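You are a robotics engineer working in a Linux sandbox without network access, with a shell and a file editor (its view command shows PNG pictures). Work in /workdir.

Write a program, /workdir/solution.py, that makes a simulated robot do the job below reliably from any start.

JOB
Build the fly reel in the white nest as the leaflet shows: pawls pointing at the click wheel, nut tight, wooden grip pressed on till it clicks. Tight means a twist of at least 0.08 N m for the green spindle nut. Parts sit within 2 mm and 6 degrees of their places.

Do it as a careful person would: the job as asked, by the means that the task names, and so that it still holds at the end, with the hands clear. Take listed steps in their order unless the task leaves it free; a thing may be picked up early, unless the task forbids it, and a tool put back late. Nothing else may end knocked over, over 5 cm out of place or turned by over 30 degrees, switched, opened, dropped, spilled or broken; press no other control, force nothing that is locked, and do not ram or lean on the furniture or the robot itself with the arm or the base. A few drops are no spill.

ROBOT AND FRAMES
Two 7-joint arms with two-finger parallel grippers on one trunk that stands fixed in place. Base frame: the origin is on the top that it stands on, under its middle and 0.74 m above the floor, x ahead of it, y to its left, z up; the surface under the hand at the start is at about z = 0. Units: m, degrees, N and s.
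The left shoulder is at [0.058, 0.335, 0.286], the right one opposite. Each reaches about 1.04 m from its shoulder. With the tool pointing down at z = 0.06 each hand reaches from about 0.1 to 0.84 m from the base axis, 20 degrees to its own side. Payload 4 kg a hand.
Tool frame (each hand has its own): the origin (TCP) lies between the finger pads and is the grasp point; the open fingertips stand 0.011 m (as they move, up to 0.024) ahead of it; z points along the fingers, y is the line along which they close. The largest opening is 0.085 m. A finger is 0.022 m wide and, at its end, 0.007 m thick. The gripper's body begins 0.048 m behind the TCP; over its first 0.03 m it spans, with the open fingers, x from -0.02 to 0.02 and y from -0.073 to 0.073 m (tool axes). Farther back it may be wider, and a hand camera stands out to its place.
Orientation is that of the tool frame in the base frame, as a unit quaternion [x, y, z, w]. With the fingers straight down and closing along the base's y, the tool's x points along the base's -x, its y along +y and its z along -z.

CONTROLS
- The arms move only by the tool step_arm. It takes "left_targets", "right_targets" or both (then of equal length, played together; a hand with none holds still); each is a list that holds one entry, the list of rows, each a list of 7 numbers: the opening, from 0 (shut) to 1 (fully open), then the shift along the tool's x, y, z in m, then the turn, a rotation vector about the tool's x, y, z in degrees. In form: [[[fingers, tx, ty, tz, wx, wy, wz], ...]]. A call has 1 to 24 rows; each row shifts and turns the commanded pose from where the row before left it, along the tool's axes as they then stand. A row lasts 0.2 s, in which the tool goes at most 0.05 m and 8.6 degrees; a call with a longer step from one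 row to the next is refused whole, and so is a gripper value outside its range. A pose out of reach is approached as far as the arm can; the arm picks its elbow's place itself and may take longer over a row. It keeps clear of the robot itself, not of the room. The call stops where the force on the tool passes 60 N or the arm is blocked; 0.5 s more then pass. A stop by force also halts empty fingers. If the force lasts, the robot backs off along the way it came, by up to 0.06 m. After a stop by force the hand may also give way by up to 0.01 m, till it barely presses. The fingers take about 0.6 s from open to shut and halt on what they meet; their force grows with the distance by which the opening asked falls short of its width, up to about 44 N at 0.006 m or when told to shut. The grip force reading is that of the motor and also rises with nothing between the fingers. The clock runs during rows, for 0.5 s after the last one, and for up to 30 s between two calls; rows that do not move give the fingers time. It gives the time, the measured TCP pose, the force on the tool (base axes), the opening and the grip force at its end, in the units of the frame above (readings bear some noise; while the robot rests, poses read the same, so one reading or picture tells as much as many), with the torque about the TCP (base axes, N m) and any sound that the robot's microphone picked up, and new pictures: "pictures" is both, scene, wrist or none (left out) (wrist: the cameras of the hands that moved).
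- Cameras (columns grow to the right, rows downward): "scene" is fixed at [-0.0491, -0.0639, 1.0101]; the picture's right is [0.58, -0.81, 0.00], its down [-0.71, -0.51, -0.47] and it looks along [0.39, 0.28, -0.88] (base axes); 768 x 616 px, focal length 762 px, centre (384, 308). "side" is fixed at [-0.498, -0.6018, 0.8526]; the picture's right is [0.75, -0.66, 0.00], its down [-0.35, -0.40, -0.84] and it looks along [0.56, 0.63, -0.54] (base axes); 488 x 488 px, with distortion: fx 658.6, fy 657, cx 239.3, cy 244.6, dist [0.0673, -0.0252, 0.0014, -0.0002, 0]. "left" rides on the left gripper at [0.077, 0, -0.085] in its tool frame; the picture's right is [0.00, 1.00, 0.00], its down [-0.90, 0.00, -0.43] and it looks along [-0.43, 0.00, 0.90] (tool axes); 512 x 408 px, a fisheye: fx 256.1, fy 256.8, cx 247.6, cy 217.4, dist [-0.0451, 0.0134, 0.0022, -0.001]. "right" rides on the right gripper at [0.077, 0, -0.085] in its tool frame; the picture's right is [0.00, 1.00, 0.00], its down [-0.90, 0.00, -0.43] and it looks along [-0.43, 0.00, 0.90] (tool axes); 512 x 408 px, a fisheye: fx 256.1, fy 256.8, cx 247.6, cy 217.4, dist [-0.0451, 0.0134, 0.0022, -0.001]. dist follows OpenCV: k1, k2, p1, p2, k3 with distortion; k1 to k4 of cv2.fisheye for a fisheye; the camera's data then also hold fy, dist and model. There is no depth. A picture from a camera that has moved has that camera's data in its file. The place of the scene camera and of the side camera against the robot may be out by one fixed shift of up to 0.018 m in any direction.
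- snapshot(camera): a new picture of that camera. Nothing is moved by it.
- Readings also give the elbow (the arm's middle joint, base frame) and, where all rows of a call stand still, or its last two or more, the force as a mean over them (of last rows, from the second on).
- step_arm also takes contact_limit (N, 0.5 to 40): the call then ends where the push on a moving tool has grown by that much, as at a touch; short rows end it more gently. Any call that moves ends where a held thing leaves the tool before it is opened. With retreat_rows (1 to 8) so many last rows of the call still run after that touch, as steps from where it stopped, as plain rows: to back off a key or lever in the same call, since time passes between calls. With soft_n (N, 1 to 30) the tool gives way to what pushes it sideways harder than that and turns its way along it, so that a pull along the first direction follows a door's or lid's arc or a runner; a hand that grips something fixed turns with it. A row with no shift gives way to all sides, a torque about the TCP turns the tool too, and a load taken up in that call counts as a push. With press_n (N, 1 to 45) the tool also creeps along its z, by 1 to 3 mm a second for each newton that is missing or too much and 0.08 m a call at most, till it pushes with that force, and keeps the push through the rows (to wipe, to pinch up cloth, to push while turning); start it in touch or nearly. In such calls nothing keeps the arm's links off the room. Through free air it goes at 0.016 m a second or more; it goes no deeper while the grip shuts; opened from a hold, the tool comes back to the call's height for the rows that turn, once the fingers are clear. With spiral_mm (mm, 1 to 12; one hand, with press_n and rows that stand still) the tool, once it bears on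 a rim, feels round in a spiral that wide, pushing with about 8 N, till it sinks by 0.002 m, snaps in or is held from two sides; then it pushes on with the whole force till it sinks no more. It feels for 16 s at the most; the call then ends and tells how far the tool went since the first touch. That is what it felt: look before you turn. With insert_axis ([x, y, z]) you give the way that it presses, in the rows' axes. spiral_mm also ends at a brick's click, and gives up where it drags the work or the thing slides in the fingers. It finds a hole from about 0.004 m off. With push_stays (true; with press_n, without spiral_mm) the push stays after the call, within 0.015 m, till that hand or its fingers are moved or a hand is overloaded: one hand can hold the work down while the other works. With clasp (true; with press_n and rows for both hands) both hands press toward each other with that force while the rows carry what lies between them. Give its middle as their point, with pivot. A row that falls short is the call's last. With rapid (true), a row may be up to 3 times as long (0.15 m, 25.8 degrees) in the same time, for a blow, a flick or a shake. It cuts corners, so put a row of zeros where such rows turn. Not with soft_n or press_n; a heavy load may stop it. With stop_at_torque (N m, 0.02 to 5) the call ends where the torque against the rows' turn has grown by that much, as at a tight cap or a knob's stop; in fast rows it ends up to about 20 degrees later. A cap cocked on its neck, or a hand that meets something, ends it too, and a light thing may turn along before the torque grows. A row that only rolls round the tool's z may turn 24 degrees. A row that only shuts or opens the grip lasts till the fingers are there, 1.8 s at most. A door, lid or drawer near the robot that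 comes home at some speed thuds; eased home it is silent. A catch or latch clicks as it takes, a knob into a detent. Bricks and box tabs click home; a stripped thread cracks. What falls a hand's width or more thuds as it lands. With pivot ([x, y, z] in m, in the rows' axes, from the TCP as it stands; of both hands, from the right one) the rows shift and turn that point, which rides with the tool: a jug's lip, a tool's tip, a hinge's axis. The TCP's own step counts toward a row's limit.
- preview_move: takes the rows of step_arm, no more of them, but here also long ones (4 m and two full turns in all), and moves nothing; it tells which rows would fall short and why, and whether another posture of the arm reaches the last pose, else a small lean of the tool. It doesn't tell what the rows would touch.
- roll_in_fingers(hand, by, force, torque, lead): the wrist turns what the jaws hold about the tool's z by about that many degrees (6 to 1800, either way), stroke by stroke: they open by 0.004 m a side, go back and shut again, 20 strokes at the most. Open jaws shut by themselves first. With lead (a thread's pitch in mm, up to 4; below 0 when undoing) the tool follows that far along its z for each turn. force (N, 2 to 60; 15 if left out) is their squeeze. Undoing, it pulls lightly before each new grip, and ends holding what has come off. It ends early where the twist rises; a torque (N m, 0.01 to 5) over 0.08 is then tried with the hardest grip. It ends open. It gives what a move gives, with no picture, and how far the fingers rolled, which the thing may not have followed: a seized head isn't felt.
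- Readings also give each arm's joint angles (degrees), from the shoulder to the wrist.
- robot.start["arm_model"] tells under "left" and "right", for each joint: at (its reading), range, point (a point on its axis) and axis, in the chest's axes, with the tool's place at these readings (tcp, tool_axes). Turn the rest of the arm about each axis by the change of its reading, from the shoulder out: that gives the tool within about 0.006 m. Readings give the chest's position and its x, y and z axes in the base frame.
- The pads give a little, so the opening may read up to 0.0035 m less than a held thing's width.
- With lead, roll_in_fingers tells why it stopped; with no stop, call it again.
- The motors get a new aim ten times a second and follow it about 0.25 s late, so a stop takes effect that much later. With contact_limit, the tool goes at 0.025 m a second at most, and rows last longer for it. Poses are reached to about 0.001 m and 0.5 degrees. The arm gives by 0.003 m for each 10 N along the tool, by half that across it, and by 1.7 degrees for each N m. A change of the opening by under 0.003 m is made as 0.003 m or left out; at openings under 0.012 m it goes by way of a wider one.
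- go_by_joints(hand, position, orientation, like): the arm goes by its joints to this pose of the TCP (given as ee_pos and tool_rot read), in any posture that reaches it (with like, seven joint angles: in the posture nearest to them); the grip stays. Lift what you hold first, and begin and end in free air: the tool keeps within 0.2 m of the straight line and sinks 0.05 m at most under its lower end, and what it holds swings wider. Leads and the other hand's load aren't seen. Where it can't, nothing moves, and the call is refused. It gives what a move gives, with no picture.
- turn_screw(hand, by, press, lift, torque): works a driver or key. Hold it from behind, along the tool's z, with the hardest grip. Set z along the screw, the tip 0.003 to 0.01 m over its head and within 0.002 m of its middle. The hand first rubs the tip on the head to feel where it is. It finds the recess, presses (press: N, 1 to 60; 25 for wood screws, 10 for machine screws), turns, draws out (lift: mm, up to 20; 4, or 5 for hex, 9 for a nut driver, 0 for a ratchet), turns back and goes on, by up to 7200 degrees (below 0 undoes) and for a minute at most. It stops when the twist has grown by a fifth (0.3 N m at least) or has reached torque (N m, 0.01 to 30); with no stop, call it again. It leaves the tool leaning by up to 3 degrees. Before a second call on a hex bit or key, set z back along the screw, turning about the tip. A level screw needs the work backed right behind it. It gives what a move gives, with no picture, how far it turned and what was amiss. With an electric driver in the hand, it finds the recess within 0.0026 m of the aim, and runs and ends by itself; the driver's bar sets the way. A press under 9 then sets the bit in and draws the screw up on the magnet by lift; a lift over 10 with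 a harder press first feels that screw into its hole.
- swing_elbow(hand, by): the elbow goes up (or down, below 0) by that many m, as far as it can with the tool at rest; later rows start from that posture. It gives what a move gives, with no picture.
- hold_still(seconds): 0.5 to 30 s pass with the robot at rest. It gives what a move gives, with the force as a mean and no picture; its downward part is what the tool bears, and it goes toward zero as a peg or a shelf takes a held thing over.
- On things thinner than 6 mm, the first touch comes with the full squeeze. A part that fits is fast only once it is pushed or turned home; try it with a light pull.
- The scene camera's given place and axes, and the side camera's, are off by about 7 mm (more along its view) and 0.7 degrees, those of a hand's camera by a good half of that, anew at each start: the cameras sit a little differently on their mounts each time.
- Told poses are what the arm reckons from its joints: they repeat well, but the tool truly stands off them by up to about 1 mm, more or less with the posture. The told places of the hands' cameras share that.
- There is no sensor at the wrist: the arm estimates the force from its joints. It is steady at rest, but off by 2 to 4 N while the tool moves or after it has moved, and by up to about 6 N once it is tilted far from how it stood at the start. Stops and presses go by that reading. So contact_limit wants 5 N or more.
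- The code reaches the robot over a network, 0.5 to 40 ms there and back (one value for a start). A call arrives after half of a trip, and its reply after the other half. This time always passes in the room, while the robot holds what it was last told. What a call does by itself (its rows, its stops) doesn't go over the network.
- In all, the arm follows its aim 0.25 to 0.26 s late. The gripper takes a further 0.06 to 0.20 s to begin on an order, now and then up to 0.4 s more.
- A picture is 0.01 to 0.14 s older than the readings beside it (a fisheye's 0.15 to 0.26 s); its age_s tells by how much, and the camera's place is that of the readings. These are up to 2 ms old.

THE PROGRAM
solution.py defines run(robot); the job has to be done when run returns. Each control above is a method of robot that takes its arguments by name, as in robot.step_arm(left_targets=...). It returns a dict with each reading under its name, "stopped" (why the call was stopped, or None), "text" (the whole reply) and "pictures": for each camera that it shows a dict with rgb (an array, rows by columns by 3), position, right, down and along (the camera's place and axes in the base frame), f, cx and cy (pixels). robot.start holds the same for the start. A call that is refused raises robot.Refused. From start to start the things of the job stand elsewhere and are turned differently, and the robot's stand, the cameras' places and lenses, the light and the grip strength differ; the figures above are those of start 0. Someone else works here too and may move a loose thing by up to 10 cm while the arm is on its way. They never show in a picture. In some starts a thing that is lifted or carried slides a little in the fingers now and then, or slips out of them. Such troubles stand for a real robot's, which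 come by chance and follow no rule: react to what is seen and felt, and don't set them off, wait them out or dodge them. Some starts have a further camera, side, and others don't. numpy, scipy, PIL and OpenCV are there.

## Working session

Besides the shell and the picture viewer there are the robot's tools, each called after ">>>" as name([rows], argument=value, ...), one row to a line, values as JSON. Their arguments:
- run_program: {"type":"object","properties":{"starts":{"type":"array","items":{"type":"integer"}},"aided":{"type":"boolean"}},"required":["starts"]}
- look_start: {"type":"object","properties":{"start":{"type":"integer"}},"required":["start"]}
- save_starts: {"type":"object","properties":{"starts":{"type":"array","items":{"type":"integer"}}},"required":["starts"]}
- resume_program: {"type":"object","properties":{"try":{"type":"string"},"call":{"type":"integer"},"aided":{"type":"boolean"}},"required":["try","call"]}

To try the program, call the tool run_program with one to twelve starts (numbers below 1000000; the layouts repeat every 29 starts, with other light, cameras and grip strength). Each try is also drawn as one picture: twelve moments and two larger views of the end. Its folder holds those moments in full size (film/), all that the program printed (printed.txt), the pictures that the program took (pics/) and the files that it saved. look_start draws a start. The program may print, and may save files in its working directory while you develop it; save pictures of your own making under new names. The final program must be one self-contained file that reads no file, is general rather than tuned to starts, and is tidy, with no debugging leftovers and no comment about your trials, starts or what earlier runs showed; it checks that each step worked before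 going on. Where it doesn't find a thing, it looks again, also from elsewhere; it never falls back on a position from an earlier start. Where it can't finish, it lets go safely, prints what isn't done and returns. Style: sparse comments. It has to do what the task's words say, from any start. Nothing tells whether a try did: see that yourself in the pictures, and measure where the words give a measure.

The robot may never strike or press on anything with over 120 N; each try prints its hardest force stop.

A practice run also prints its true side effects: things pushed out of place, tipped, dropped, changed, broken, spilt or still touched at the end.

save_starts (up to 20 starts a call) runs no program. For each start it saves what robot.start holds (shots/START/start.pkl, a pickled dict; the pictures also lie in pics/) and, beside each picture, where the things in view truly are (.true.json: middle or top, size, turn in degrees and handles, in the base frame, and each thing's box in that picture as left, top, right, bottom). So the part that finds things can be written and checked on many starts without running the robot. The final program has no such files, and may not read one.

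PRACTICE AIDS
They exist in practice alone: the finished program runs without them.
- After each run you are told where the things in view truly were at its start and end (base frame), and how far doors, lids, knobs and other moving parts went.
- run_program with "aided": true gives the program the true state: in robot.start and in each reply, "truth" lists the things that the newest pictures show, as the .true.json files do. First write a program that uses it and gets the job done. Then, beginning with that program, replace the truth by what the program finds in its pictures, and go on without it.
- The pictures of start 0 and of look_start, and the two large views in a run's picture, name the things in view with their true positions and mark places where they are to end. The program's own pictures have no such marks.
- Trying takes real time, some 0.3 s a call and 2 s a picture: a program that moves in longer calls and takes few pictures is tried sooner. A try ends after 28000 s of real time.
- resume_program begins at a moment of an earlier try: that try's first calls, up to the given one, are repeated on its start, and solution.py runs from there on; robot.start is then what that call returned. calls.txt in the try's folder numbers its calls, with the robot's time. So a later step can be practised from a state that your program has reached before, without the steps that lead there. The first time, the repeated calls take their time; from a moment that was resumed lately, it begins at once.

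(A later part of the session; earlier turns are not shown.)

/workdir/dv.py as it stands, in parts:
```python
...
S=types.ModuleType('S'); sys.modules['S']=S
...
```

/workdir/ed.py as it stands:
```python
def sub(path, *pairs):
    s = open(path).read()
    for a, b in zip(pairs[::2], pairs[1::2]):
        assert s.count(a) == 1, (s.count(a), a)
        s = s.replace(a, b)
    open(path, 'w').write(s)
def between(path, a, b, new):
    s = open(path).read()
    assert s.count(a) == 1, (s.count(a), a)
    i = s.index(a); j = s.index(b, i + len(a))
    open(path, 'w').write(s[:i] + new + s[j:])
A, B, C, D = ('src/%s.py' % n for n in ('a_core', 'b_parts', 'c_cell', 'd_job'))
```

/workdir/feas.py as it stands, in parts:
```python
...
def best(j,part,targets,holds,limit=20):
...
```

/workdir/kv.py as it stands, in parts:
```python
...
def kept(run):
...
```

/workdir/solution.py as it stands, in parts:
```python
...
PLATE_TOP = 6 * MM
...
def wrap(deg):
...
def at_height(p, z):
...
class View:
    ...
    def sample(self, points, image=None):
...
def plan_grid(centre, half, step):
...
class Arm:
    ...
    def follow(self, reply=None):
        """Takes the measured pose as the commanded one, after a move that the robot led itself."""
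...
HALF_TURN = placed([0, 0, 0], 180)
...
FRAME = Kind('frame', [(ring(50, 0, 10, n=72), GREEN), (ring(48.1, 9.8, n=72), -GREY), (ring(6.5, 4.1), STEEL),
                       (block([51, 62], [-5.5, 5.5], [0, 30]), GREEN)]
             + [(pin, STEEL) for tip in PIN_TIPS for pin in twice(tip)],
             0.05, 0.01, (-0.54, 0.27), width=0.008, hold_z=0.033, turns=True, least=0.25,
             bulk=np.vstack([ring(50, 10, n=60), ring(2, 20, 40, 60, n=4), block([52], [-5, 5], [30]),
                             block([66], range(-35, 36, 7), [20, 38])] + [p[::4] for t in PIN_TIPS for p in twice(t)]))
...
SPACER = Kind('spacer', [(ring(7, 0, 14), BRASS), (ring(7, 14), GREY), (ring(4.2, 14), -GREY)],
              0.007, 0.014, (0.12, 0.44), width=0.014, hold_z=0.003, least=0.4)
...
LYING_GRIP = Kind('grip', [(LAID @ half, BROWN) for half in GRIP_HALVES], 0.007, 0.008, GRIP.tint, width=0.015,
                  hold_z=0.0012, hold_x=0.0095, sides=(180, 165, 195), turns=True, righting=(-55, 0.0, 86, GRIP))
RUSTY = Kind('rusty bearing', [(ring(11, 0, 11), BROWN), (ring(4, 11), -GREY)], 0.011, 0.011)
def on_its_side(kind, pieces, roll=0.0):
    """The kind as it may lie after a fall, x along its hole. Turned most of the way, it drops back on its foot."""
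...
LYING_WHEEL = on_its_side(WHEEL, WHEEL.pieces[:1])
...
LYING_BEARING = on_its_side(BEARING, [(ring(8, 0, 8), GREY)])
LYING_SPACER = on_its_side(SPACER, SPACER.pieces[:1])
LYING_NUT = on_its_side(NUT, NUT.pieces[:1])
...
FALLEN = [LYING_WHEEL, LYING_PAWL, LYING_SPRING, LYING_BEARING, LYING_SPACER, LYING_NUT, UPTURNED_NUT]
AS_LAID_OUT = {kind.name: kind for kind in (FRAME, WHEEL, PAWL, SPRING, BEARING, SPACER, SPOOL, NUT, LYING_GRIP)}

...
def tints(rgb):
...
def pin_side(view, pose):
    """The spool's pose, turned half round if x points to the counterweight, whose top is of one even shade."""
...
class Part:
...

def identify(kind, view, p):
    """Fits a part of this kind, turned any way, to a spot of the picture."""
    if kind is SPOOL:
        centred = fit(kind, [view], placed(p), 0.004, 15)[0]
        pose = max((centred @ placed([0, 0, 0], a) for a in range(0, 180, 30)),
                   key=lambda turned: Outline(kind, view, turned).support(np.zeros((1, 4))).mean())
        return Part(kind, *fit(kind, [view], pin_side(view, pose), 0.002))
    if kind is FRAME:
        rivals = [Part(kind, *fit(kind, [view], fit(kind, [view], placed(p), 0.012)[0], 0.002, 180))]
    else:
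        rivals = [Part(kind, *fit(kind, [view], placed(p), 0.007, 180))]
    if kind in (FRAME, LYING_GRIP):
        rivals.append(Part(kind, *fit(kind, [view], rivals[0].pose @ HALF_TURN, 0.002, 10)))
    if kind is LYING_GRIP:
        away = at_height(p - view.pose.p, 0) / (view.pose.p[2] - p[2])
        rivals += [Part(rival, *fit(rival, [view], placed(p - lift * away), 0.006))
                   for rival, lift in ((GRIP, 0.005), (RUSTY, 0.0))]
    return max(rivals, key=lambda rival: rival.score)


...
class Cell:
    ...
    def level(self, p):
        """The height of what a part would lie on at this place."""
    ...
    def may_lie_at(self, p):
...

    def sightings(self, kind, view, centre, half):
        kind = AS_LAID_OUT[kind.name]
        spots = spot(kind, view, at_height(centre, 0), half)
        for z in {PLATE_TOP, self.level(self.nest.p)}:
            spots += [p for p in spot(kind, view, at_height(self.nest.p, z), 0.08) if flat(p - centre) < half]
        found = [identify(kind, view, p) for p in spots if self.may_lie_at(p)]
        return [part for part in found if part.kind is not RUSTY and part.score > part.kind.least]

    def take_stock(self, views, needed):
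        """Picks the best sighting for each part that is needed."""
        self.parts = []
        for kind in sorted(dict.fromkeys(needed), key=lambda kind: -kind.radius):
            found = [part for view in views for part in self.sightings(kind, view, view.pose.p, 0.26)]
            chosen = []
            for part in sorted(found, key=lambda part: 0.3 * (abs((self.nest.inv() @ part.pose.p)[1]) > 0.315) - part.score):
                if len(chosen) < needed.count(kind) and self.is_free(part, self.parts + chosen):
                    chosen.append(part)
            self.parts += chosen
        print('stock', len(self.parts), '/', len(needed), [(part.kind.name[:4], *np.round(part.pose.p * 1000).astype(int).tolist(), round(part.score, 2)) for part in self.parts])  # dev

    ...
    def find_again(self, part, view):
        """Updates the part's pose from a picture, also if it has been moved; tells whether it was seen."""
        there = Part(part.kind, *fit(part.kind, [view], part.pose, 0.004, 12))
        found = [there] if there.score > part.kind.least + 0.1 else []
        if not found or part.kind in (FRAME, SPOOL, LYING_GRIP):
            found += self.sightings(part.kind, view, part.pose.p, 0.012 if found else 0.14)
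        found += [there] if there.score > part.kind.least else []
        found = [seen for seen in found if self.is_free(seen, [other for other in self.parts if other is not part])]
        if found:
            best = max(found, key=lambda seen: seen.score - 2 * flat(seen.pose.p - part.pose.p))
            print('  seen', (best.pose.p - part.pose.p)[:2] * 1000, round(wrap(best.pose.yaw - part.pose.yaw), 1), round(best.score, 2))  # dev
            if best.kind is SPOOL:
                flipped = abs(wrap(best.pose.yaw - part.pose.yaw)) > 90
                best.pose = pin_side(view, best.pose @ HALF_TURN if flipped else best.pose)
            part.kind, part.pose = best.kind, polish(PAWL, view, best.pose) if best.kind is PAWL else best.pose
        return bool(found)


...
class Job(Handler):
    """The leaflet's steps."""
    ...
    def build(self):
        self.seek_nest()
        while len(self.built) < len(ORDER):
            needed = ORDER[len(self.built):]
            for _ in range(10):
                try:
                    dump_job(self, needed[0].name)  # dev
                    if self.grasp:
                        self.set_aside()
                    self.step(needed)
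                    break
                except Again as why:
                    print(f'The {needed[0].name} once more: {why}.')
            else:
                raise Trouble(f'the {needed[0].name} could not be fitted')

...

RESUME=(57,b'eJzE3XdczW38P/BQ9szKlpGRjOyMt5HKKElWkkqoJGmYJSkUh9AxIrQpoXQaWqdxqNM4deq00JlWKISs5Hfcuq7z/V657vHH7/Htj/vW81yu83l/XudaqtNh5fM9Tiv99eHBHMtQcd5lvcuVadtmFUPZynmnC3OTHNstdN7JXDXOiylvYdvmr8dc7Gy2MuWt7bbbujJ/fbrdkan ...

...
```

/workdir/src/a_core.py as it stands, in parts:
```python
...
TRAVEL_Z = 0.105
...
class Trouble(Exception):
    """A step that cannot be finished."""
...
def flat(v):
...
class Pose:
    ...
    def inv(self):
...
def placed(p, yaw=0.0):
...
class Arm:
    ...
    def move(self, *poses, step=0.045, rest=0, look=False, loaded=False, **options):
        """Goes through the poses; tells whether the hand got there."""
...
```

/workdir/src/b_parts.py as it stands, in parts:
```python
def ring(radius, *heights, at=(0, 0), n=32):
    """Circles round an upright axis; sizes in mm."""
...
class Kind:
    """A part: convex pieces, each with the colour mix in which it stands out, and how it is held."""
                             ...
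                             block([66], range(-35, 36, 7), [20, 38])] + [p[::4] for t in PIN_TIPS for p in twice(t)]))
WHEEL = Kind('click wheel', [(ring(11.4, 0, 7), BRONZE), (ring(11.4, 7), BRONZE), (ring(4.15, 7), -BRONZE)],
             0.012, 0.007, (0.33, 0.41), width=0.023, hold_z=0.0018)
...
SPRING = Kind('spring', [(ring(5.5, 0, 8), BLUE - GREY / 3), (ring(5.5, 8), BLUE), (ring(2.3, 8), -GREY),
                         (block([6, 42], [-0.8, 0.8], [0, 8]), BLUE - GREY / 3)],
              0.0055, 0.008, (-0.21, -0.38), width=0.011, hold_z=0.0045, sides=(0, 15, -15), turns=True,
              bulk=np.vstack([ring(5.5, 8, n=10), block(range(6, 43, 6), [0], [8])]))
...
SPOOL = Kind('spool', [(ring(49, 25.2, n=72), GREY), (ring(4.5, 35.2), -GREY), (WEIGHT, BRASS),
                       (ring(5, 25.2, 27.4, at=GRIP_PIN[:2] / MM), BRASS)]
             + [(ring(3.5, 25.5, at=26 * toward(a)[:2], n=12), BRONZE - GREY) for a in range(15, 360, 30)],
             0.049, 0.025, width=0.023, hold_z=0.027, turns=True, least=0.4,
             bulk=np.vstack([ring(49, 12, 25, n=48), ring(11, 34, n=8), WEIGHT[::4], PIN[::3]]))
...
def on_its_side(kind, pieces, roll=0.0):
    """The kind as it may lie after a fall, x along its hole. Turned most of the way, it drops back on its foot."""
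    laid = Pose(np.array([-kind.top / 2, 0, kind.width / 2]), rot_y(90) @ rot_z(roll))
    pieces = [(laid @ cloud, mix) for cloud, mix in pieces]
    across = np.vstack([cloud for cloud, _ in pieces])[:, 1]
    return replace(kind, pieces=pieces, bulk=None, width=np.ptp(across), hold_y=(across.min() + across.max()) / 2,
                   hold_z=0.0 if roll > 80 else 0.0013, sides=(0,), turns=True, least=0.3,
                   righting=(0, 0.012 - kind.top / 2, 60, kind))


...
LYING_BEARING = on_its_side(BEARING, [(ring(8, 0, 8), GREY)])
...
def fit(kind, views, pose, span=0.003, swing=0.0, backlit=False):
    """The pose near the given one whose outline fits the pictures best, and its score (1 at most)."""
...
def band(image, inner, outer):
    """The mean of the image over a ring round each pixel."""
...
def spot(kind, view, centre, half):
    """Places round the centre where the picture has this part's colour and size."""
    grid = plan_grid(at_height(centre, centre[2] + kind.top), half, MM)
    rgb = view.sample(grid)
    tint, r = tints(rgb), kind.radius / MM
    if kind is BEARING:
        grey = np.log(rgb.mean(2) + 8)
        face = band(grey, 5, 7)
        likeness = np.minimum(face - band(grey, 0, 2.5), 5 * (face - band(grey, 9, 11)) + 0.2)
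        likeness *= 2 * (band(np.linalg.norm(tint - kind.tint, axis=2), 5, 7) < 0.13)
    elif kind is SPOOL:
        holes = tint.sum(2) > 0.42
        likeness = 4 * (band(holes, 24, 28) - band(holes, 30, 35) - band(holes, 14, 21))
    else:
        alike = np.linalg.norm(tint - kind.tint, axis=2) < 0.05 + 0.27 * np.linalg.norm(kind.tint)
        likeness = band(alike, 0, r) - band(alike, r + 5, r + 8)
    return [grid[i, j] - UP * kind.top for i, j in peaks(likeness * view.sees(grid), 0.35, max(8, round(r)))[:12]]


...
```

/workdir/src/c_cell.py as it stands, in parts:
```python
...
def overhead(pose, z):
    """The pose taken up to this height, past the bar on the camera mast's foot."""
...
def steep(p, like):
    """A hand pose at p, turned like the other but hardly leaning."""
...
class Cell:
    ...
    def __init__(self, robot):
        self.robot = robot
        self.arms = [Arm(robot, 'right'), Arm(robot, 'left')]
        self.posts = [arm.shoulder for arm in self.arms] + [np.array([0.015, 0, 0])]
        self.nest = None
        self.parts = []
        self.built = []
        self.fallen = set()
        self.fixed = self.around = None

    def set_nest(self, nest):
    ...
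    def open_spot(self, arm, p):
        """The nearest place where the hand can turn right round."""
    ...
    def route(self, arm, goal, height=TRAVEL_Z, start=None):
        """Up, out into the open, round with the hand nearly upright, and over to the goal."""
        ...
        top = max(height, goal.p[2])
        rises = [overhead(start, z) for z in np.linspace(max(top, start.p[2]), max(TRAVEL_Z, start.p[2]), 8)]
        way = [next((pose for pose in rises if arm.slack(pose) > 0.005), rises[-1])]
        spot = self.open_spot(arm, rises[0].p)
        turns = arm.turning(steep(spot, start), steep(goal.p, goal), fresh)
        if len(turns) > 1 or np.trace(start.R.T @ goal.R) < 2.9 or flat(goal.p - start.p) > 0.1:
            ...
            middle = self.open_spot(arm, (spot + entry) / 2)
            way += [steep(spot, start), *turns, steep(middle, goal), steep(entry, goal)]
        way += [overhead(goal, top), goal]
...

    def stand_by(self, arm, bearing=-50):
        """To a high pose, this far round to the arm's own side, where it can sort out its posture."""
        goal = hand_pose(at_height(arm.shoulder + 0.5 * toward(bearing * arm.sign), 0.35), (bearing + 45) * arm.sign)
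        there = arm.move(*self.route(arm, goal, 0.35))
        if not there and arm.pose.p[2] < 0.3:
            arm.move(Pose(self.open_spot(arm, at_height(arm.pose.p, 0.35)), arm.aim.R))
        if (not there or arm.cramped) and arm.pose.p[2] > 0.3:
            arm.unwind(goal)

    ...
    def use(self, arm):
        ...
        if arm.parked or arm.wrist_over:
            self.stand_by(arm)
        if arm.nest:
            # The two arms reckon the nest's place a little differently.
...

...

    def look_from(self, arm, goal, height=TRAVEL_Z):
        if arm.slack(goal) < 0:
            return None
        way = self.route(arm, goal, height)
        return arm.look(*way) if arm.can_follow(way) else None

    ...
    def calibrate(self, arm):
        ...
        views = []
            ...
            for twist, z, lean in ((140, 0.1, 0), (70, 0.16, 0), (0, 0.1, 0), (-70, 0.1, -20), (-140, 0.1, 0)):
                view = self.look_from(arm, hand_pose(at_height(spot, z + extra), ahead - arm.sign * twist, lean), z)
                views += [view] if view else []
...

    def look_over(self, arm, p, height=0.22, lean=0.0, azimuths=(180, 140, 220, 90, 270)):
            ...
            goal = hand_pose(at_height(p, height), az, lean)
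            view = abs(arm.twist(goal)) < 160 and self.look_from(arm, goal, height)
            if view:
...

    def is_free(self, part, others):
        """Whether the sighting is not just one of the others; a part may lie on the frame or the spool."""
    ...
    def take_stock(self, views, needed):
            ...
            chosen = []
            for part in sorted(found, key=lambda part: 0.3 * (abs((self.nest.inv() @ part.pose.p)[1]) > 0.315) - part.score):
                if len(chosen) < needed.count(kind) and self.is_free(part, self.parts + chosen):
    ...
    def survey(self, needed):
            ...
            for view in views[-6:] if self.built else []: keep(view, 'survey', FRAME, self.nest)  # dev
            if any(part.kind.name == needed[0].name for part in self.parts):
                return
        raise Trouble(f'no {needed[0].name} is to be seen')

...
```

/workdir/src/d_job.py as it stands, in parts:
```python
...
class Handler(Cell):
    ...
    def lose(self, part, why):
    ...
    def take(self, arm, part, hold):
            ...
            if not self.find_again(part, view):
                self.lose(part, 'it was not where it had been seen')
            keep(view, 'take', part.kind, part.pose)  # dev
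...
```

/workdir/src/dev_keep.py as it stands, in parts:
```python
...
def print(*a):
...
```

View /workdir/v/a.png

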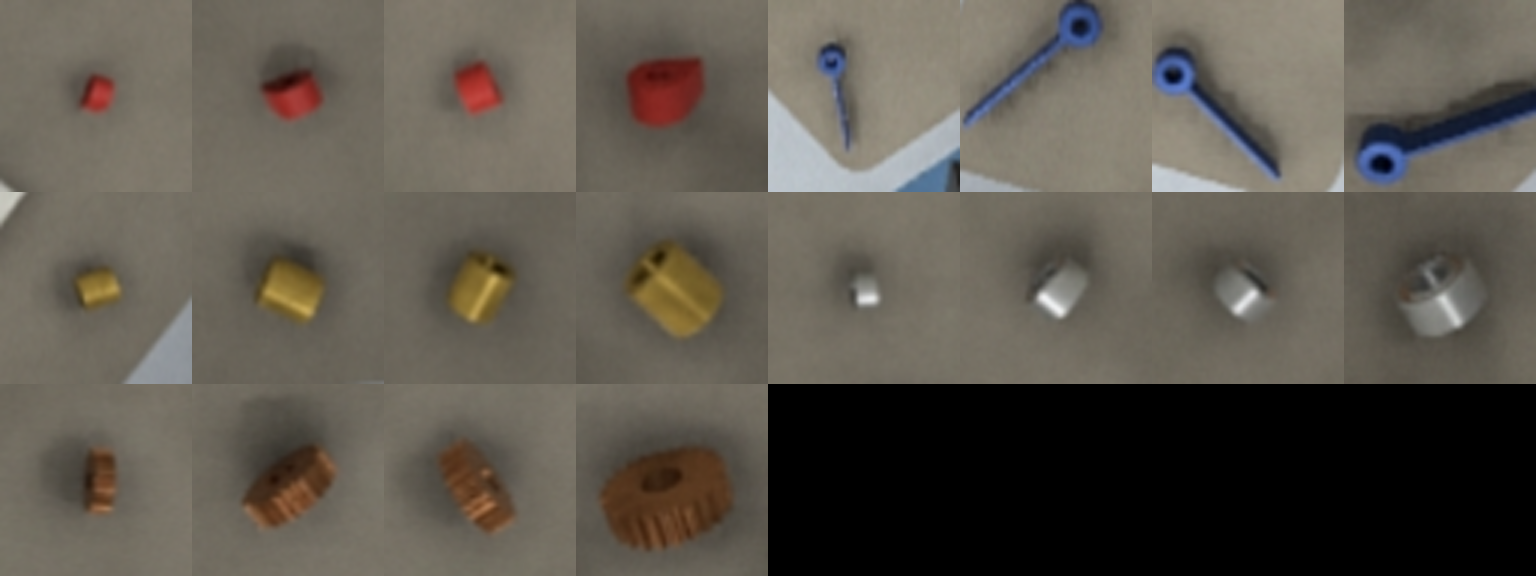

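```bash
cd /workdir && cat > t.py <<'E'
from ed import *
sub(B, '''    return replace(kind, pieces=pieces, bulk=None, width=np.ptp(across), hold_y=(across.min() + across.max()) / 2,
                   hold_z=0.0 if roll > 80 else 0.0013, sides=(0,), turns=True, least=0.3,
                   righting=(0, 0.012 - kind.top / 2, 60, kind))
''', '''    return Kind(kind.name, pieces, (kind.top + kind.width) / 4, 0.7 * kind.width, kind.tint, width=np.ptp(across),
                hold_y=(across.min() + across.max()) / 2, hold_z=0.0 if kind is SPRING else 0.0013, sides=(0,), turns=True,
                righting=(0, 0.012 - kind.top / 2, 60, kind))
''', '''    elif kind is SPOOL:
        holes''', '''    elif kind is LYING_BEARING:
        grey = np.log(rgb.mean(2) + 8)
        likeness = 1.5 * (band(grey, 0, 4) - band(grey, 11, 14)) * (band(np.linalg.norm(tint - kind.tint, axis=2), 0, 4) < 0.13)
    elif kind is SPOOL:
        holes''')
E
python3 t.py; cat > t.py <<'E'
from kv import *
import collections
L={'pawl':S.LYING_PAWL,'spring':S.LYING_SPRING,'spacer':S.LYING_SPACER,'bearing':S.LYING_BEARING,'click wheel':S.LYING_WHEEL,'nut':S.LYING_NUT}
def sc(k,p,v):
    l=L[k.name]; sp=[q for q in S.spot(l,v,p.p,0.03) if S.flat(q-p.p)<0.008]
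    up=S.fit(k,[v],S.placed(p.p),0.007,180); ly=S.fit(l,[v],S.placed(p.p),0.007,180)
    h=S.replace(k,pieces=k.pieces[::3] if k is S.SPRING else k.pieces[:1] if k is not S.BEARING else [(S.ring(8,0,8),S.GREY)])
    hull=S.fit(h,[v],up[0],0.001,10)[1]
    return [up[1],hull,ly[1],len(sp)]+([S.fit(S.UPTURNED_NUT,[v],S.placed(p.p),0.007)[1]] if k is S.NUT else [])
for tag,k,p,v in kept('043'):
    if tag=='tipped' and k.name!='spring': print(k.name,np.round(sc(k,p,v),2))
R=collections.defaultdict(list)
for r in ('037_start60','037_start63','037_start65','037_start59'):
  for tag,k,p,v in kept(r):
    if tag=='take' and k.name in L: R[k.name].append(sc(k,p,v))
for n,a in R.items():
    a=np.array(a); print(n,len(a),'up',a[:,0].min().round(2),np.median(a[:,0]).round(2),'ly-up',(a[:,2]-a[:,0]).max().round(2),np.median(a[:,2]-a[:,0]).round(2),'ly-hull',(a[:,2]-a[:,1]).max().round(2),np.median(a[:,2]-a[:,1]).round(2), a[:,4:].ravel().round(2))
E
python3 t.py
```

```text
pawl [0.5  0.58 0.68 1.  ]
pawl [0.41 0.46 0.55 2.  ]
pawl [0.43 0.45 0.7  1.  ]
pawl [0.39 0.52 0.57 1.  ]
spacer [0.33 0.6  0.62 0.  ]
spacer [0.27 0.45 0.58 0.  ]
spacer [0.29 0.49 0.54 0.  ]
spacer [0.25 0.37 0.55 0.  ]
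bearing [0.17 0.17 0.43 1.  ]
bearing [0.26 0.24 0.4  1.  ]
bearing [0.22 0.21 0.33 1.  ]
bearing [0.15 0.1  0.35 1.  ]
click wheel [0.15 0.16 0.36 1.  ]
click wheel [0.13 0.15 0.34 1.  ]
click wheel [0.13 0.14 0.37 1.  ]
click wheel [0.18 0.19 0.34 1.  ]
click wheel 8 up 0.39 0.52 ly-up -0.01 -0.1 ly-hull 0.04 -0.08 []
pawl 23 up 0.34 0.58 ly-up 0.0 -0.07 ly-hull 0.03 -0.08 []
spring 22 up 0.44 0.58 ly-up -0.17 -0.29 ly-hull -0.16 -0.24 []
bearing 29 up 0.55 0.88 ly-up -0.11 -0.3 ly-hull 0.27 0.05 []
spacer 8 up 0.51 0.63 ly-up -0.01 -0.13 ly-hull -0.08 -0.11 []
nut 4 up 0.47 0.54 ly-up -0.03 -0.07 ly-hull -0.05 -0.06 [0.52 0.48 0.42 0.39]
```

```bash
cd /workdir && cat > t.py <<'E'
from kv import *
for tag,k,p,v in kept('043'):
    if tag=='tipped' and k.name!='spring': print(k.name,np.median(S.tints(v.sample(S.plan_grid(p.p+[0,0,k.width*0.7],0.003,0.001))),axis=(0,1)).round(2),end='; ')
from ed import *
sub(B, "LYING_SPACER = on_its_side(SPACER, SPACER.pieces[:1])", "LYING_SPACER = replace(on_its_side(SPACER, SPACER.pieces[:1]), tint=(0.2, 0.72))",
 '''def identify(kind, view, p):
    """Fits a part of this kind, turned any way, to a spot of the picture."""''', '''def identify(kind, view, p, fallen=()):
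    """Fits a part of this kind, turned any way, to a spot of the picture; fallen are other ways it may lie."""''',
 '''    return max(rivals, key=lambda rival: rival.score)
''', '''    rivals += [Part(rival, *fit(rival, [view], placed(p), 0.007, 180)) for rival in fallen]
    return max(rivals, key=lambda rival: rival.score - 0.04 * (rival.kind in fallen))
''')
between(C, "    def sightings(self", "    def take_stock", '''    def sightings(self, kind, view, centre, half):
        kind = AS_LAID_OUT[kind.name]
        fallen = [other for other in FALLEN if other.name == kind.name and kind.name in self.fallen]
        spots = []
        for posture in [kind] + fallen:
            spots += spot(posture, view, at_height(centre, 0), half)
            for z in {PLATE_TOP, self.level(self.nest.p)}:
                spots += [p for p in spot(posture, view, at_height(self.nest.p, z), 0.08) if flat(p - centre) < half]
        found = [identify(kind, view, p, fallen) for p in spots if self.may_lie_at(p)]
        return [part for part in found if part.kind is not RUSTY and part.score > part.kind.least]

''')
between(C, "        there = Part(part.kind, *fit(", "        found = [seen for seen", '''        there = Part(part.kind, *fit(part.kind, [view], part.pose, 0.004, 12))
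        sure = there.score > part.kind.least + 0.1
        found = [there] if there.score > part.kind.least else []
        if part.kind.name in self.fallen:
            found = self.sightings(part.kind, view, part.pose.p, 0.015 if sure else 0.14) or found
        elif not sure or part.kind in (FRAME, SPOOL, LYING_GRIP):
            found += self.sightings(part.kind, view, part.pose.p, 0.012 if sure else 0.14)
''')
sub(C, '''            if best.kind is SPOOL:
                flipped = abs(wrap(best.pose.yaw - part.pose.yaw)) > 90
                best.pose = pin_side(view, best.pose @ HALF_TURN if flipped else best.pose)
''', '''            if best.kind in ALIKE_BOTH_WAYS and abs(wrap(best.pose.yaw - part.pose.yaw)) > 90:
                best.pose = best.pose @ HALF_TURN
            if best.kind is SPOOL:
                best.pose = pin_side(view, best.pose)
''')
sub(B, "AS_LAID_OUT = ", "ALIKE_BOTH_WAYS = [SPOOL, LYING_WHEEL, LYING_BEARING, LYING_SPACER]\nAS_LAID_OUT = ")
sub(D, "for _ in range(10):", "for _ in range(16):")
E
python3 t.py; grep -c . runs/043_start63/calls.txt; tail -1 runs/043_start63/calls.txt; ./mk.sh resume 037_start63 1 && sed -i 's/^RESUME=(57,/RESUME=(181,/' solution.py && cat >> solution.py <<'E'
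_build = Job.build
def build(self):
    for arm in self.arms: arm.follow(self.robot.start); arm.parked = False
    self.fallen = {'pawl', 'spacer', 'bearing', 'click wheel', 'spring'}
    self.parts = []
    _build(self)
Job.build = build
E
```

```text
pawl [0.95 0.09]; pawl [0.96 0.1 ]; pawl [0.95 0.11]; pawl [1.04 0.12]; spacer [0.18 0.71]; spacer [0.18 0.71]; spacer [0.18 0.74]; spacer [0.19 0.73]; bearing [-0.    0.02]; bearing [-0.01  0.02]; bearing [-0.01  0.02]; bearing [-0.01  0.03]; click wheel [0.4 0.4]; click wheel [0.41 0.43]; click wheel [0.38 0.42]; click wheel [0.41 0.49]; 181
181 411.4 s step_arm
resume 037_start63 call 57 click wheel
1589 solution.py
```

>>> resume_program(try="043_start63", call=181, aided=true)

```text
start 63: the program ran to its end; ended at 786 s after 230 calls; force stops 0; side effects: none; picture: runs/044_start63/film.png
truly, at the start (base frame, m): fly reel frame middle [0.237, 0.342, 0.031], turned 34.0 degrees; bronze click wheel middle [0.222, -0.038, 0.004], turned -108.0 degrees; red pawl middle [0.373, -0.02, 0.004], turned 49.0 degrees; pawl spring middle [0.107, 0.094, 0.004], turned 84.0 degrees; small spool bearing middle [0.205, 0.223, 0.004], turned 109.0 degrees; red pawl middle [0.269, -0.113, 0.004], turned -103.0 degrees; pawl spring middle [0.109, 0.2, 0.004], turned 95.0 degrees; small spool bearing middle [0.041, 0.144, 0.004], turned -167.0 degrees; brass bearing spacer middle [0.199, 0.082, 0.007], turned -25.0 degrees; fly reel spool middle [0.362, -0.116, 0.02], turned -108.0 degrees; green spindle nut middle [0.267, 0.222, 0.007], turned -83.0 degrees; wooden grip middle [0.438, 0.104, 0.007], turned 25.0 degrees; care kit leaflet middle [0.48, 0.683, 0.133], turned -86.0 degrees;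 fly reel leaflet middle [0.579, 0.061, 0.133], turned -86.0 degrees; care kit case middle [0.225, 0.621, 0.012], turned -86.0 degrees; knurled rotor nut middle [0.368, -0.231, 0.007], turned -86.0 degrees
truly, at the end (base frame, m): fly reel frame middle [0.312, 0.112, 0.037], turned -86.0 degrees; bronze click wheel middle [0.304, 0.111, 0.016], turned 125.0 degrees; red pawl middle [0.306, 0.09, 0.014], turned -86.0 degrees; pawl spring middle [0.265, -0.805, 0.003], turned -58.0 degrees; small spool bearing middle [0.203, 0.222, 0.004], turned 117.0 degrees; red pawl middle [0.303, 0.132, 0.014], turned 94.0 degrees; pawl spring middle [0.306, 0.142, 0.014], turned 94.0 degrees; small spool bearing middle [0.041, 0.144, 0.004], turned -167.0 degrees; brass bearing spacer middle [0.197, 0.066, 0.007], turned -30.0 degrees; fly reel spool middle [0.362, -0.116, 0.02], turned -108.0 degrees; green spindle nut middle [0.267, 0.222, 0.007], turned -83.0 degrees; wooden grip middle [0.438, 0.104, 0.007], turned 25.0 degrees; purple disc box middle [0.049, 0.474, 0.022], turned -86.0 degrees; bearing tube middle [0.045, 0.53, 0.029], turned -86.0 degrees; care kit case middle [0.225, 0.621, 0.012], turned -86.0 degrees; white oiler middle [0.042, 0.583, 0.04], turned -86.0 degrees
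The pawl once more: it lay elsewhere.
The spring once more: it was not where it had been seen.
The spring once more: it was not where it had been seen.
The left arm keeps its posture.
The left arm keeps its posture.
Not done: the spring lies out of reach. Still to fit: spring, bearing, spacer, bearing, spool, nut, grip
The verdict: 11 seen; frame z 0.037 tilt 0 odd: [('red pawl', np.float64(0.6), 0.0, 180), ('pawl spring', np.float64(885.9), 28.0, 90), ('small spool bearing', np.float64(151.0), 0, 0), ('small spool bearing', np.float64(265.7), 0, 0), ('brass bearing spacer', np.float64(119.4), 0, 90), ('fly reel spool', np.float64(235.7), 22.0, 0), ('green spindle nut', np.float64(130.7), 0, 0), ('wooden grip', np.float64(145.4), 0, 86)]
```

```bash
cd /workdir && grep -v "^  base\|^  down" runs/044_start63/log.txt | cut -c1-300 | awk '{ if ($1=="preview") {n++; if (n>3) next} print}'
```

```text
== state 0 click wheel call 181
   unwound [-59.3, 27.0, 20.0, 64.4, -8.9, 89.9, -37.6]
   preview 15 right hand would fall short: row 8, 9 (row 8: joint 6, 7 at its end (1 is at the shoulder); short by 0.002 m and 31.0 degrees; another posture of the arm reaches the last pose)
   unwound [-58.7, 27.1, 20.1, 64.2, -9.0, 90.0, -38.5]
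stock 11 / 11 [('spoo', 362, -116, 0, 0.94), ('clic', 229, -34, 0, 0.52), ('nut', 267, 223, 0, 0.6), ('bear', 203, 223, 0, 0.99), ('bear', 41, 143, 0, 0.86), ('grip', 437, 104, 0, 0.63), ('spac', 196, 66, 0, 0.68), ('pawl', 268, -113, 0, 0.77), ('pawl', 302, -9, 0, 0.77), ('spri', 127, 203, 0, 0.74)
   preview 23 left hand would fall short: row 22 (row 22: the arm would meet the robot's body; short by 0.001 m and 26.0 degrees; another posture of the arm reaches the last pose)
   preview 16 left hand would fall short: row 15 (row 15: the arm would meet the robot's body; short by 0.007 m and 30.0 degrees; another posture of the arm reaches the last pose)
plan click wheel left [206.  -0.] [ 30. -60.] [ 8.5   0.   25.19] 23 2.5 [ 74.  29.  44.  67. -20.  92. -29.]
  seen [ 0.97 -1.75] -176.4 0.38
  seen [-0.11  0.16] -179.1 0.36
  closed 0.0221 0.25 [ 0.54  0.05 -0.05] 0.2
  carried 0.0221 0.25 [-0.1   0.07 -0.  ] -0.4
  lowered [-0.05  0.6   3.82] True [0.2 0.5 1.8] 
  seen [-5.28 -2.  ] 0.0 0.46
The click wheel once more: it had to be stood up first.
== state 1 click wheel call 227
plan click wheel left [30. -0.] [64. -0.] [ 0.    0.   25.68] 23 0.0 [ 101.   60.    5.   93.   41.   76. -156.]
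  seen [-0.18  0.32] 0.0 0.61
  seen [-0.15 -0.35] 0.0 0.6
  closed 0.0223 0.56 [ 0.36  0.12 -0.13] 0.0
  carried 0.0223 0.41 [ 0.12  0.02 -0.  ] -0.0
  lowered [ 0.34 -0.13  2.79] False [0.  0.1 3.5] 
  placed [-0.94 -0.22] -0.0 0.53
== state 2 pawl call 240
plan pawl left [29. -0.] [ 30. -60.] [ 8.    1.19 25.5 ] 14 1.6 [  34.   23.  -10.  125.    7.   33. -113.]
  seen [-0.14 -0.35] 3.6 0.6
  seen [ 0.41 -0.12] -0.9 0.46
  closed 0.0124 0.2 [-0.4  -0.08 -3.15] 4.6
  carried 0.0124 0.16 [-0.38 -0.37 -0.  ] -7.1
  lowered [-0.2   0.47  2.52] True [1.1 0.4 1.8] 
  seen [-5.06 -0.39] 77.9 0.65
The pawl once more: it had to be stood up first.
== state 3 pawl call 252
plan pawl left [258.  -0.] [-86.  -0.] [ 0.   0.  28.2] 12 3.2 [  95.   58.    9.   98.   45.   69. -154.]
  seen [-0.52 -0.47] -1.7 0.69
  seen [ 0.16 -0.17] 1.1 0.44
  closed 0.012 0.19 [-0.17  0.11 -0.38] -0.1
  carried 0.012 0.28 [ 0.16  0.16 -0.  ] 0.0
  lowered [-0.06  0.19  4.22] True [ 1.   0.  -1.8] 
   spiral {'stopped': 'stopped in row 3 (left hand): it sank and bears again, or is held from two sides; the commanded pose is now the measured one', 'the left tool went since the first touch': [0.0003, 0.0025, 0.0]} [ 0.5 -0.6 -0.5]
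  placed [ 0.51 -0.47] -0.1 0.76
== state 4 pawl call 267
plan pawl left [191.  -0.] [ 30. -60.] [ 8.    1.19 25.5 ] 14 2.3 [  9.  35. -50. 121.  40.  43.   2.]
  seen [ 0.13 -0.95] -117.6 0.68
The pawl once more: it lay elsewhere.
== state 5 pawl call 270
plan pawl left [253.  -0.] [94. -0.] [ 0.   0.  28.2] 12 3.6 [ 32.  55. -63.  93.  52.  67.  61.]
  seen [ 0.07 -0.5 ] 1.4 0.68
  seen [-0.07 -0.05] -2.1 0.46
  closed 0.012 0.21 [0.38 0.34 0.23] -0.1
  carried 0.012 0.23 [ 0.06  0.06 -0.  ] 0.0
  lowered [-0.27 -0.34 -0.57] False [ 0.4 -0.4 -1.2] 
  placed [0.65 0.32] 0.6 0.79
== state 6 spring call 283
plan spring right [199.  -0.] [199.  -0.] [ 0.   0.  28.7] 11 5.6 [ 25.  34. -49.  63.  25.  94. -63.]
  seen [-0.69 -1.05] -0.1 0.65
  seen [-0.04 -0.09] 0.0 0.56
  closed 0.0108 0.43 [0.73 0.36 0.13] 1.3
  carried 0.0108 0.52 [ 0.17 -0.06 -0.  ] 0.2
  lowered [0.15 0.02 1.73] False [-1.  -0.1  3.9] 
  placed [ 0.65 -0.08] 0.0 0.57
== state 7 spring call 301
plan spring right [ 98. -45.] [ 90. -45.] [ 5.32 18.17 24.18] 47 12.6 [ 29.  64. -70.  82.  61.  76.  94.]
  seen [-4.46  0.07] -5.7 0.31
The spring once more: it was not where it had been seen.
== state 8 spring call 306
   SHORT [ 234.91 -803.65  350.  ] [245.  -0.] [146.6 473.9  73.2] [ 93. -45.] [-0.6 -0.4  0.1] [68.7, 61.8, -23.7, 72.7, 59.4, 7.1, -35.7] {'right hand out of reach, approached as far as the arm can': 'row 1 (row 1: the arm would meet the other arm; short by 0.022 m and 0.0 degrees)'}
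   SHORT [226.6 213.9 350. ] [ 93. -45.] [151.  458.4  90.3] [ 93. -45.] [-1.4  0.4  1.2] [67.7, 58.6, -23.3, 76.4, 59.0, 6.2, -36.1] {'right hand out of reach, approached as far as the arm can': "row 1 (row 1: the arm would meet the robot's body; short by 0.02 m and 0.0 degrees)"}
stock 6 / 7 [('nut', 267, 222, 0, 0.56), ('bear', 41, 143, 0, 0.91), ('bear', 203, 221, 0, 0.9), ('grip', 437, 102, 0, 0.47), ('spac', 196, 65, 0, 0.55), ('spri', 336, 491, 0, 0.41)]
plan spring left [90. -0.] [60. -0.] [ 0.   18.17 21.36] 47 9.2 [  60.   15.   54.  117.   -1.   71. -145.]
The spring once more: it was not where it had been seen.
== state 9 spring call 337
   SHORT [385.29  49.22 350.  ] [ 5. -0.] [151.1 458.4 181.7] [ 93. -45.] [-0.4 -1.1  0.8] [60.0, 55.0, -41.0, 73.1, 58.1, 21.6, -27.9] {'right hand out of reach, approached as far as the arm can': 'row 3 (row 3: the arm would meet the other arm; short by 0.038 m and 0.0 degrees)'}
   SHORT [221.1 218.4 350. ] [ 93. -45.] [154.6 445.6 191.8] [ 93. -45.] [-0.2  0.   1.2] [58.6, 53.0, -41.5, 75.7, 57.6, 21.2, -28.0] {'right hand out of reach, approached as far as the arm can': 'row 1 (row 1: the arm would meet the other arm; short by 0.026 m and 0.0 degrees)'}
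stock 6 / 7 [('nut', 267, 222, 0, 0.54), ('bear', 203, 222, 0, 0.9), ('bear', 41, 144, 0, 0.89), ('grip', 437, 103, 0, 0.49), ('spac', 196, 65, 0, 0.52), ('spri', 335, 490, 0, 0.43)]
   SHORT [ 234.91 -803.65  350.  ] [245.  -0.] [154.9 445.5 193.9] [ 93. -45.] [-0.1  0.   0.9] [58.5, 52.9, -41.7, 75.6, 57.4, 21.5, -27.8] {'right hand out of reach, approached as far as the arm can': 'row 1 (row 1: the arm would meet the other arm; short by 0.037 m and 0.0 degrees)'}
   SHORT [224.9 215.5 350. ] [ 93. -45.] [154.8 445.5 193.6] [ 93. -45.] [-0.3 -0.3  0.6] [58.5, 52.9, -41.7, 75.6, 57.4, 21.5, -27.8] {'right hand out of reach, approached as far as the arm can': 'row 1 (row 1: the arm would meet the other arm; short by 0.041 m and 0.0 degrees)'}
   SHORT [379.39 -48.12 350.  ] [-5. -0.] [259.4 668.  350.2] [-5. -0.] [ 0.1 -0.4 -1.7] [-14.1, 15.3, 60.3, 87.7, -13.3, 84.5, 79.7] {'left hand out of reach, approached as far as the arm can': 'row 20 (row 20: the arm would meet the other arm; short by 0.032 m and 0.0 degrees)'}
The left arm keeps its posture.
   unwound [-14.1, 15.3, 60.3, 87.7, -13.3, 84.5, 79.7]
   SHORT [229.01 804.75 350.  ] [115.  -0.] [231.3 797.4 349.2] [115.   0.] [ 0.3  0.2 -1.7] [-40.0, 32.8, 58.1, 66.1, -27.2, 94.9, -23.8] {'left hand out of reach, approached as far as the arm can': 'row 20 (row 20: the arm would meet the other arm; short by 0.009 m and 0.0 degrees)'}
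The left arm keeps its posture.
   unwound [-40.0, 32.8, 58.1, 66.1, -27.2, 94.9, -23.8]
   SHORT [385.29  49.22 350.  ] [ 5. -0.] [154.1 444.7 198.8] [ 93. -45.] [0.1 0.  1.2] [58.3, 52.6, -42.2, 75.5, 57.0, 22.1, -27.4] {'right hand out of reach, approached as far as the arm can': 'row 1 (row 1: the arm would meet the other arm; short by 0.034 m and 0.0 degrees)'}
   SHORT [224.1 214.7 350. ] [ 93. -45.] [154.  444.8 198.6] [ 93. -45.] [ 0.1 -0.1  1.5] [58.3, 52.6, -42.2, 75.5, 57.0, 22.1, -27.4] {'right hand out of reach, approached as far as the arm can': 'row 1 (row 1: the arm would meet the other arm; short by 0.041 m and 0.0 degrees)'}
   SHORT [385.29  49.22 350.  ] [ 5. -0.] [154.  444.7 198.6] [ 93. -45.] [0.1 0.  1.2] [58.3, 52.6, -42.2, 75.5, 57.0, 22.1, -27.4] {'right hand out of reach, approached as far as the arm can': 'row 1 (row 1: the arm would meet the other arm; short by 0.038 m and 0.0 degrees)'}
   SHORT [224.  214.7 350. ] [ 93. -45.] [156.4 439.  202.6] [ 93. -45.] [0.  0.  0.6] [57.5, 51.8, -42.4, 76.6, 56.8, 21.9, -27.3] {'right hand out of reach, approached as far as the arm can': 'row 1 (row 1: the arm would meet the other arm; short by 0.033 m and 0.0 degrees)'}
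Not done: the spring lies out of reach. Still to fit: spring, bearing, spacer, bearing, spool, nut, grip
The verdict: 11 seen; frame z 0.037 tilt 0 odd: [('red pawl', np.float64(0.6), 0.0, 180), ('pawl spring', np.float64(885.9), 28.0, 90), ('small spool bearing', np.float64(151.0), 0, 0), ('small spool bearing', np.float64(265.7), 0, 0), ('brass bearing spacer', np.float64(119.4), 0, 90), ('fly reel s
```

```bash
cd /workdir && awk '/state 1 /,/state 4 /' runs/044_start63/log.txt | grep "base\|state"; cat > t.py <<'E'
from ed import *
between(C, "        rises = [overhead", "        turns = arm.turning", '''        way = [overhead(start, max(height, start.p[2]))]
        out = self.open_spot(arm, way[0].p)
        spot = self.open_spot(arm, at_height(out, max(top, out[2])))
''')
sub(C, "            way += [steep(spot, start), *turns", "            way += [steep(out, start), steep(spot, start), *turns",
 '''    def stand_by(self, arm, bearing=-50):''', '''    def stand_by(self, arm, bearing=-50, height=TRAVEL_Z):''',
 '''        there = arm.move(*self.route(arm, goal, 0.35))
        if not there and arm.pose.p[2] < 0.3:
            arm.move(Pose(self.open_spot(arm, at_height(arm.pose.p, 0.35)), arm.aim.R))
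''', '''        there = arm.move(*self.route(arm, goal, height))
        for back in (0.0, 0.1, 0.2):
            if not there and arm.pose.p[2] < 0.3:
                homeward = at_height(arm.pose.p, max(height, arm.pose.p[2])) + [0.05, back * arm.sign, 0]
                arm.move(steep(self.open_spot(arm, homeward), arm.aim))
                there = arm.move(*self.route(arm, goal, height))
''', '''            self.stand_by(arm)
            if not''', '''            self.stand_by(arm, height=height)
            if not''', '''    def look_from(self, arm, goal, height=TRAVEL_Z):''', '''    def look_from(self, arm, goal):''',
 "        way = self.route(arm, goal, height)\n        return arm.look", "        way = self.route(arm, goal)\n        return arm.look",
 "ahead - arm.sign * twist, lean), z)", "ahead - arm.sign * twist, lean))", "self.look_from(arm, goal, height)", "self.look_from(arm, goal)",
 "        self.fallen = set()\n", "        self.fallen = set()\n        self.mirages = []\n",
 '''        return [part for part in found if part.kind is not RUSTY and part.score > part.kind.least]
''', '''        return [part for part in found if part.kind is not RUSTY and part.score > part.kind.least
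                and not (part.kind in fallen and self.outlying(part))]
''', '''    def is_free(self''', '''    def outlying(self, part):
        return abs((self.nest.inv() @ part.pose.p)[1]) > 0.315

    def doubt(self, part):
        mistaken = sum(old.kind.name == part.kind.name and flat(old.pose.p - part.pose.p) < 0.02 for old in self.mirages)
        return 0.3 * (self.outlying(part) + mistaken) + 0.1 * (part.kind in FALLEN) - part.score

    def is_free(self''', "key=lambda part: 0.3 * (abs((self.nest.inv() @ part.pose.p)[1]) > 0.315) - part.score)", "key=self.doubt)",
 "            if any(part.kind.name == needed[0].name for part in self.parts):\n                return\n        raise Trouble(f'no {needed[0].name} is to be seen')",
 '''            doubts = [self.doubt(part) for part in self.parts if part.kind.name == needed[0].name]
            if len(doubts) == needed.count(needed[0]) and max(doubts) < -0.3:
                return
        if not doubts:
            raise Trouble(f'no {needed[0].name} is to be seen')''')
sub(D, "                self.lose(part, 'it was not where it had been seen')", "                self.mirages.append(part)\n                self.lose(part, 'it was not where it had been seen')")
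E
python3 t.py; ./mk.sh
```

```text
== state 1 click wheel call 227
  base [-1.01 -1.41] 0.0 0.44
  base [-0.23 -0.9 ] 0.42 0.42
== state 2 pawl call 240
== state 3 pawl call 252
  base [ 0.2  -0.13] -0.78 0.26
  base [0.58 2.65] 0.0 0.26
== state 4 pawl call 267
1602 solution.py
```

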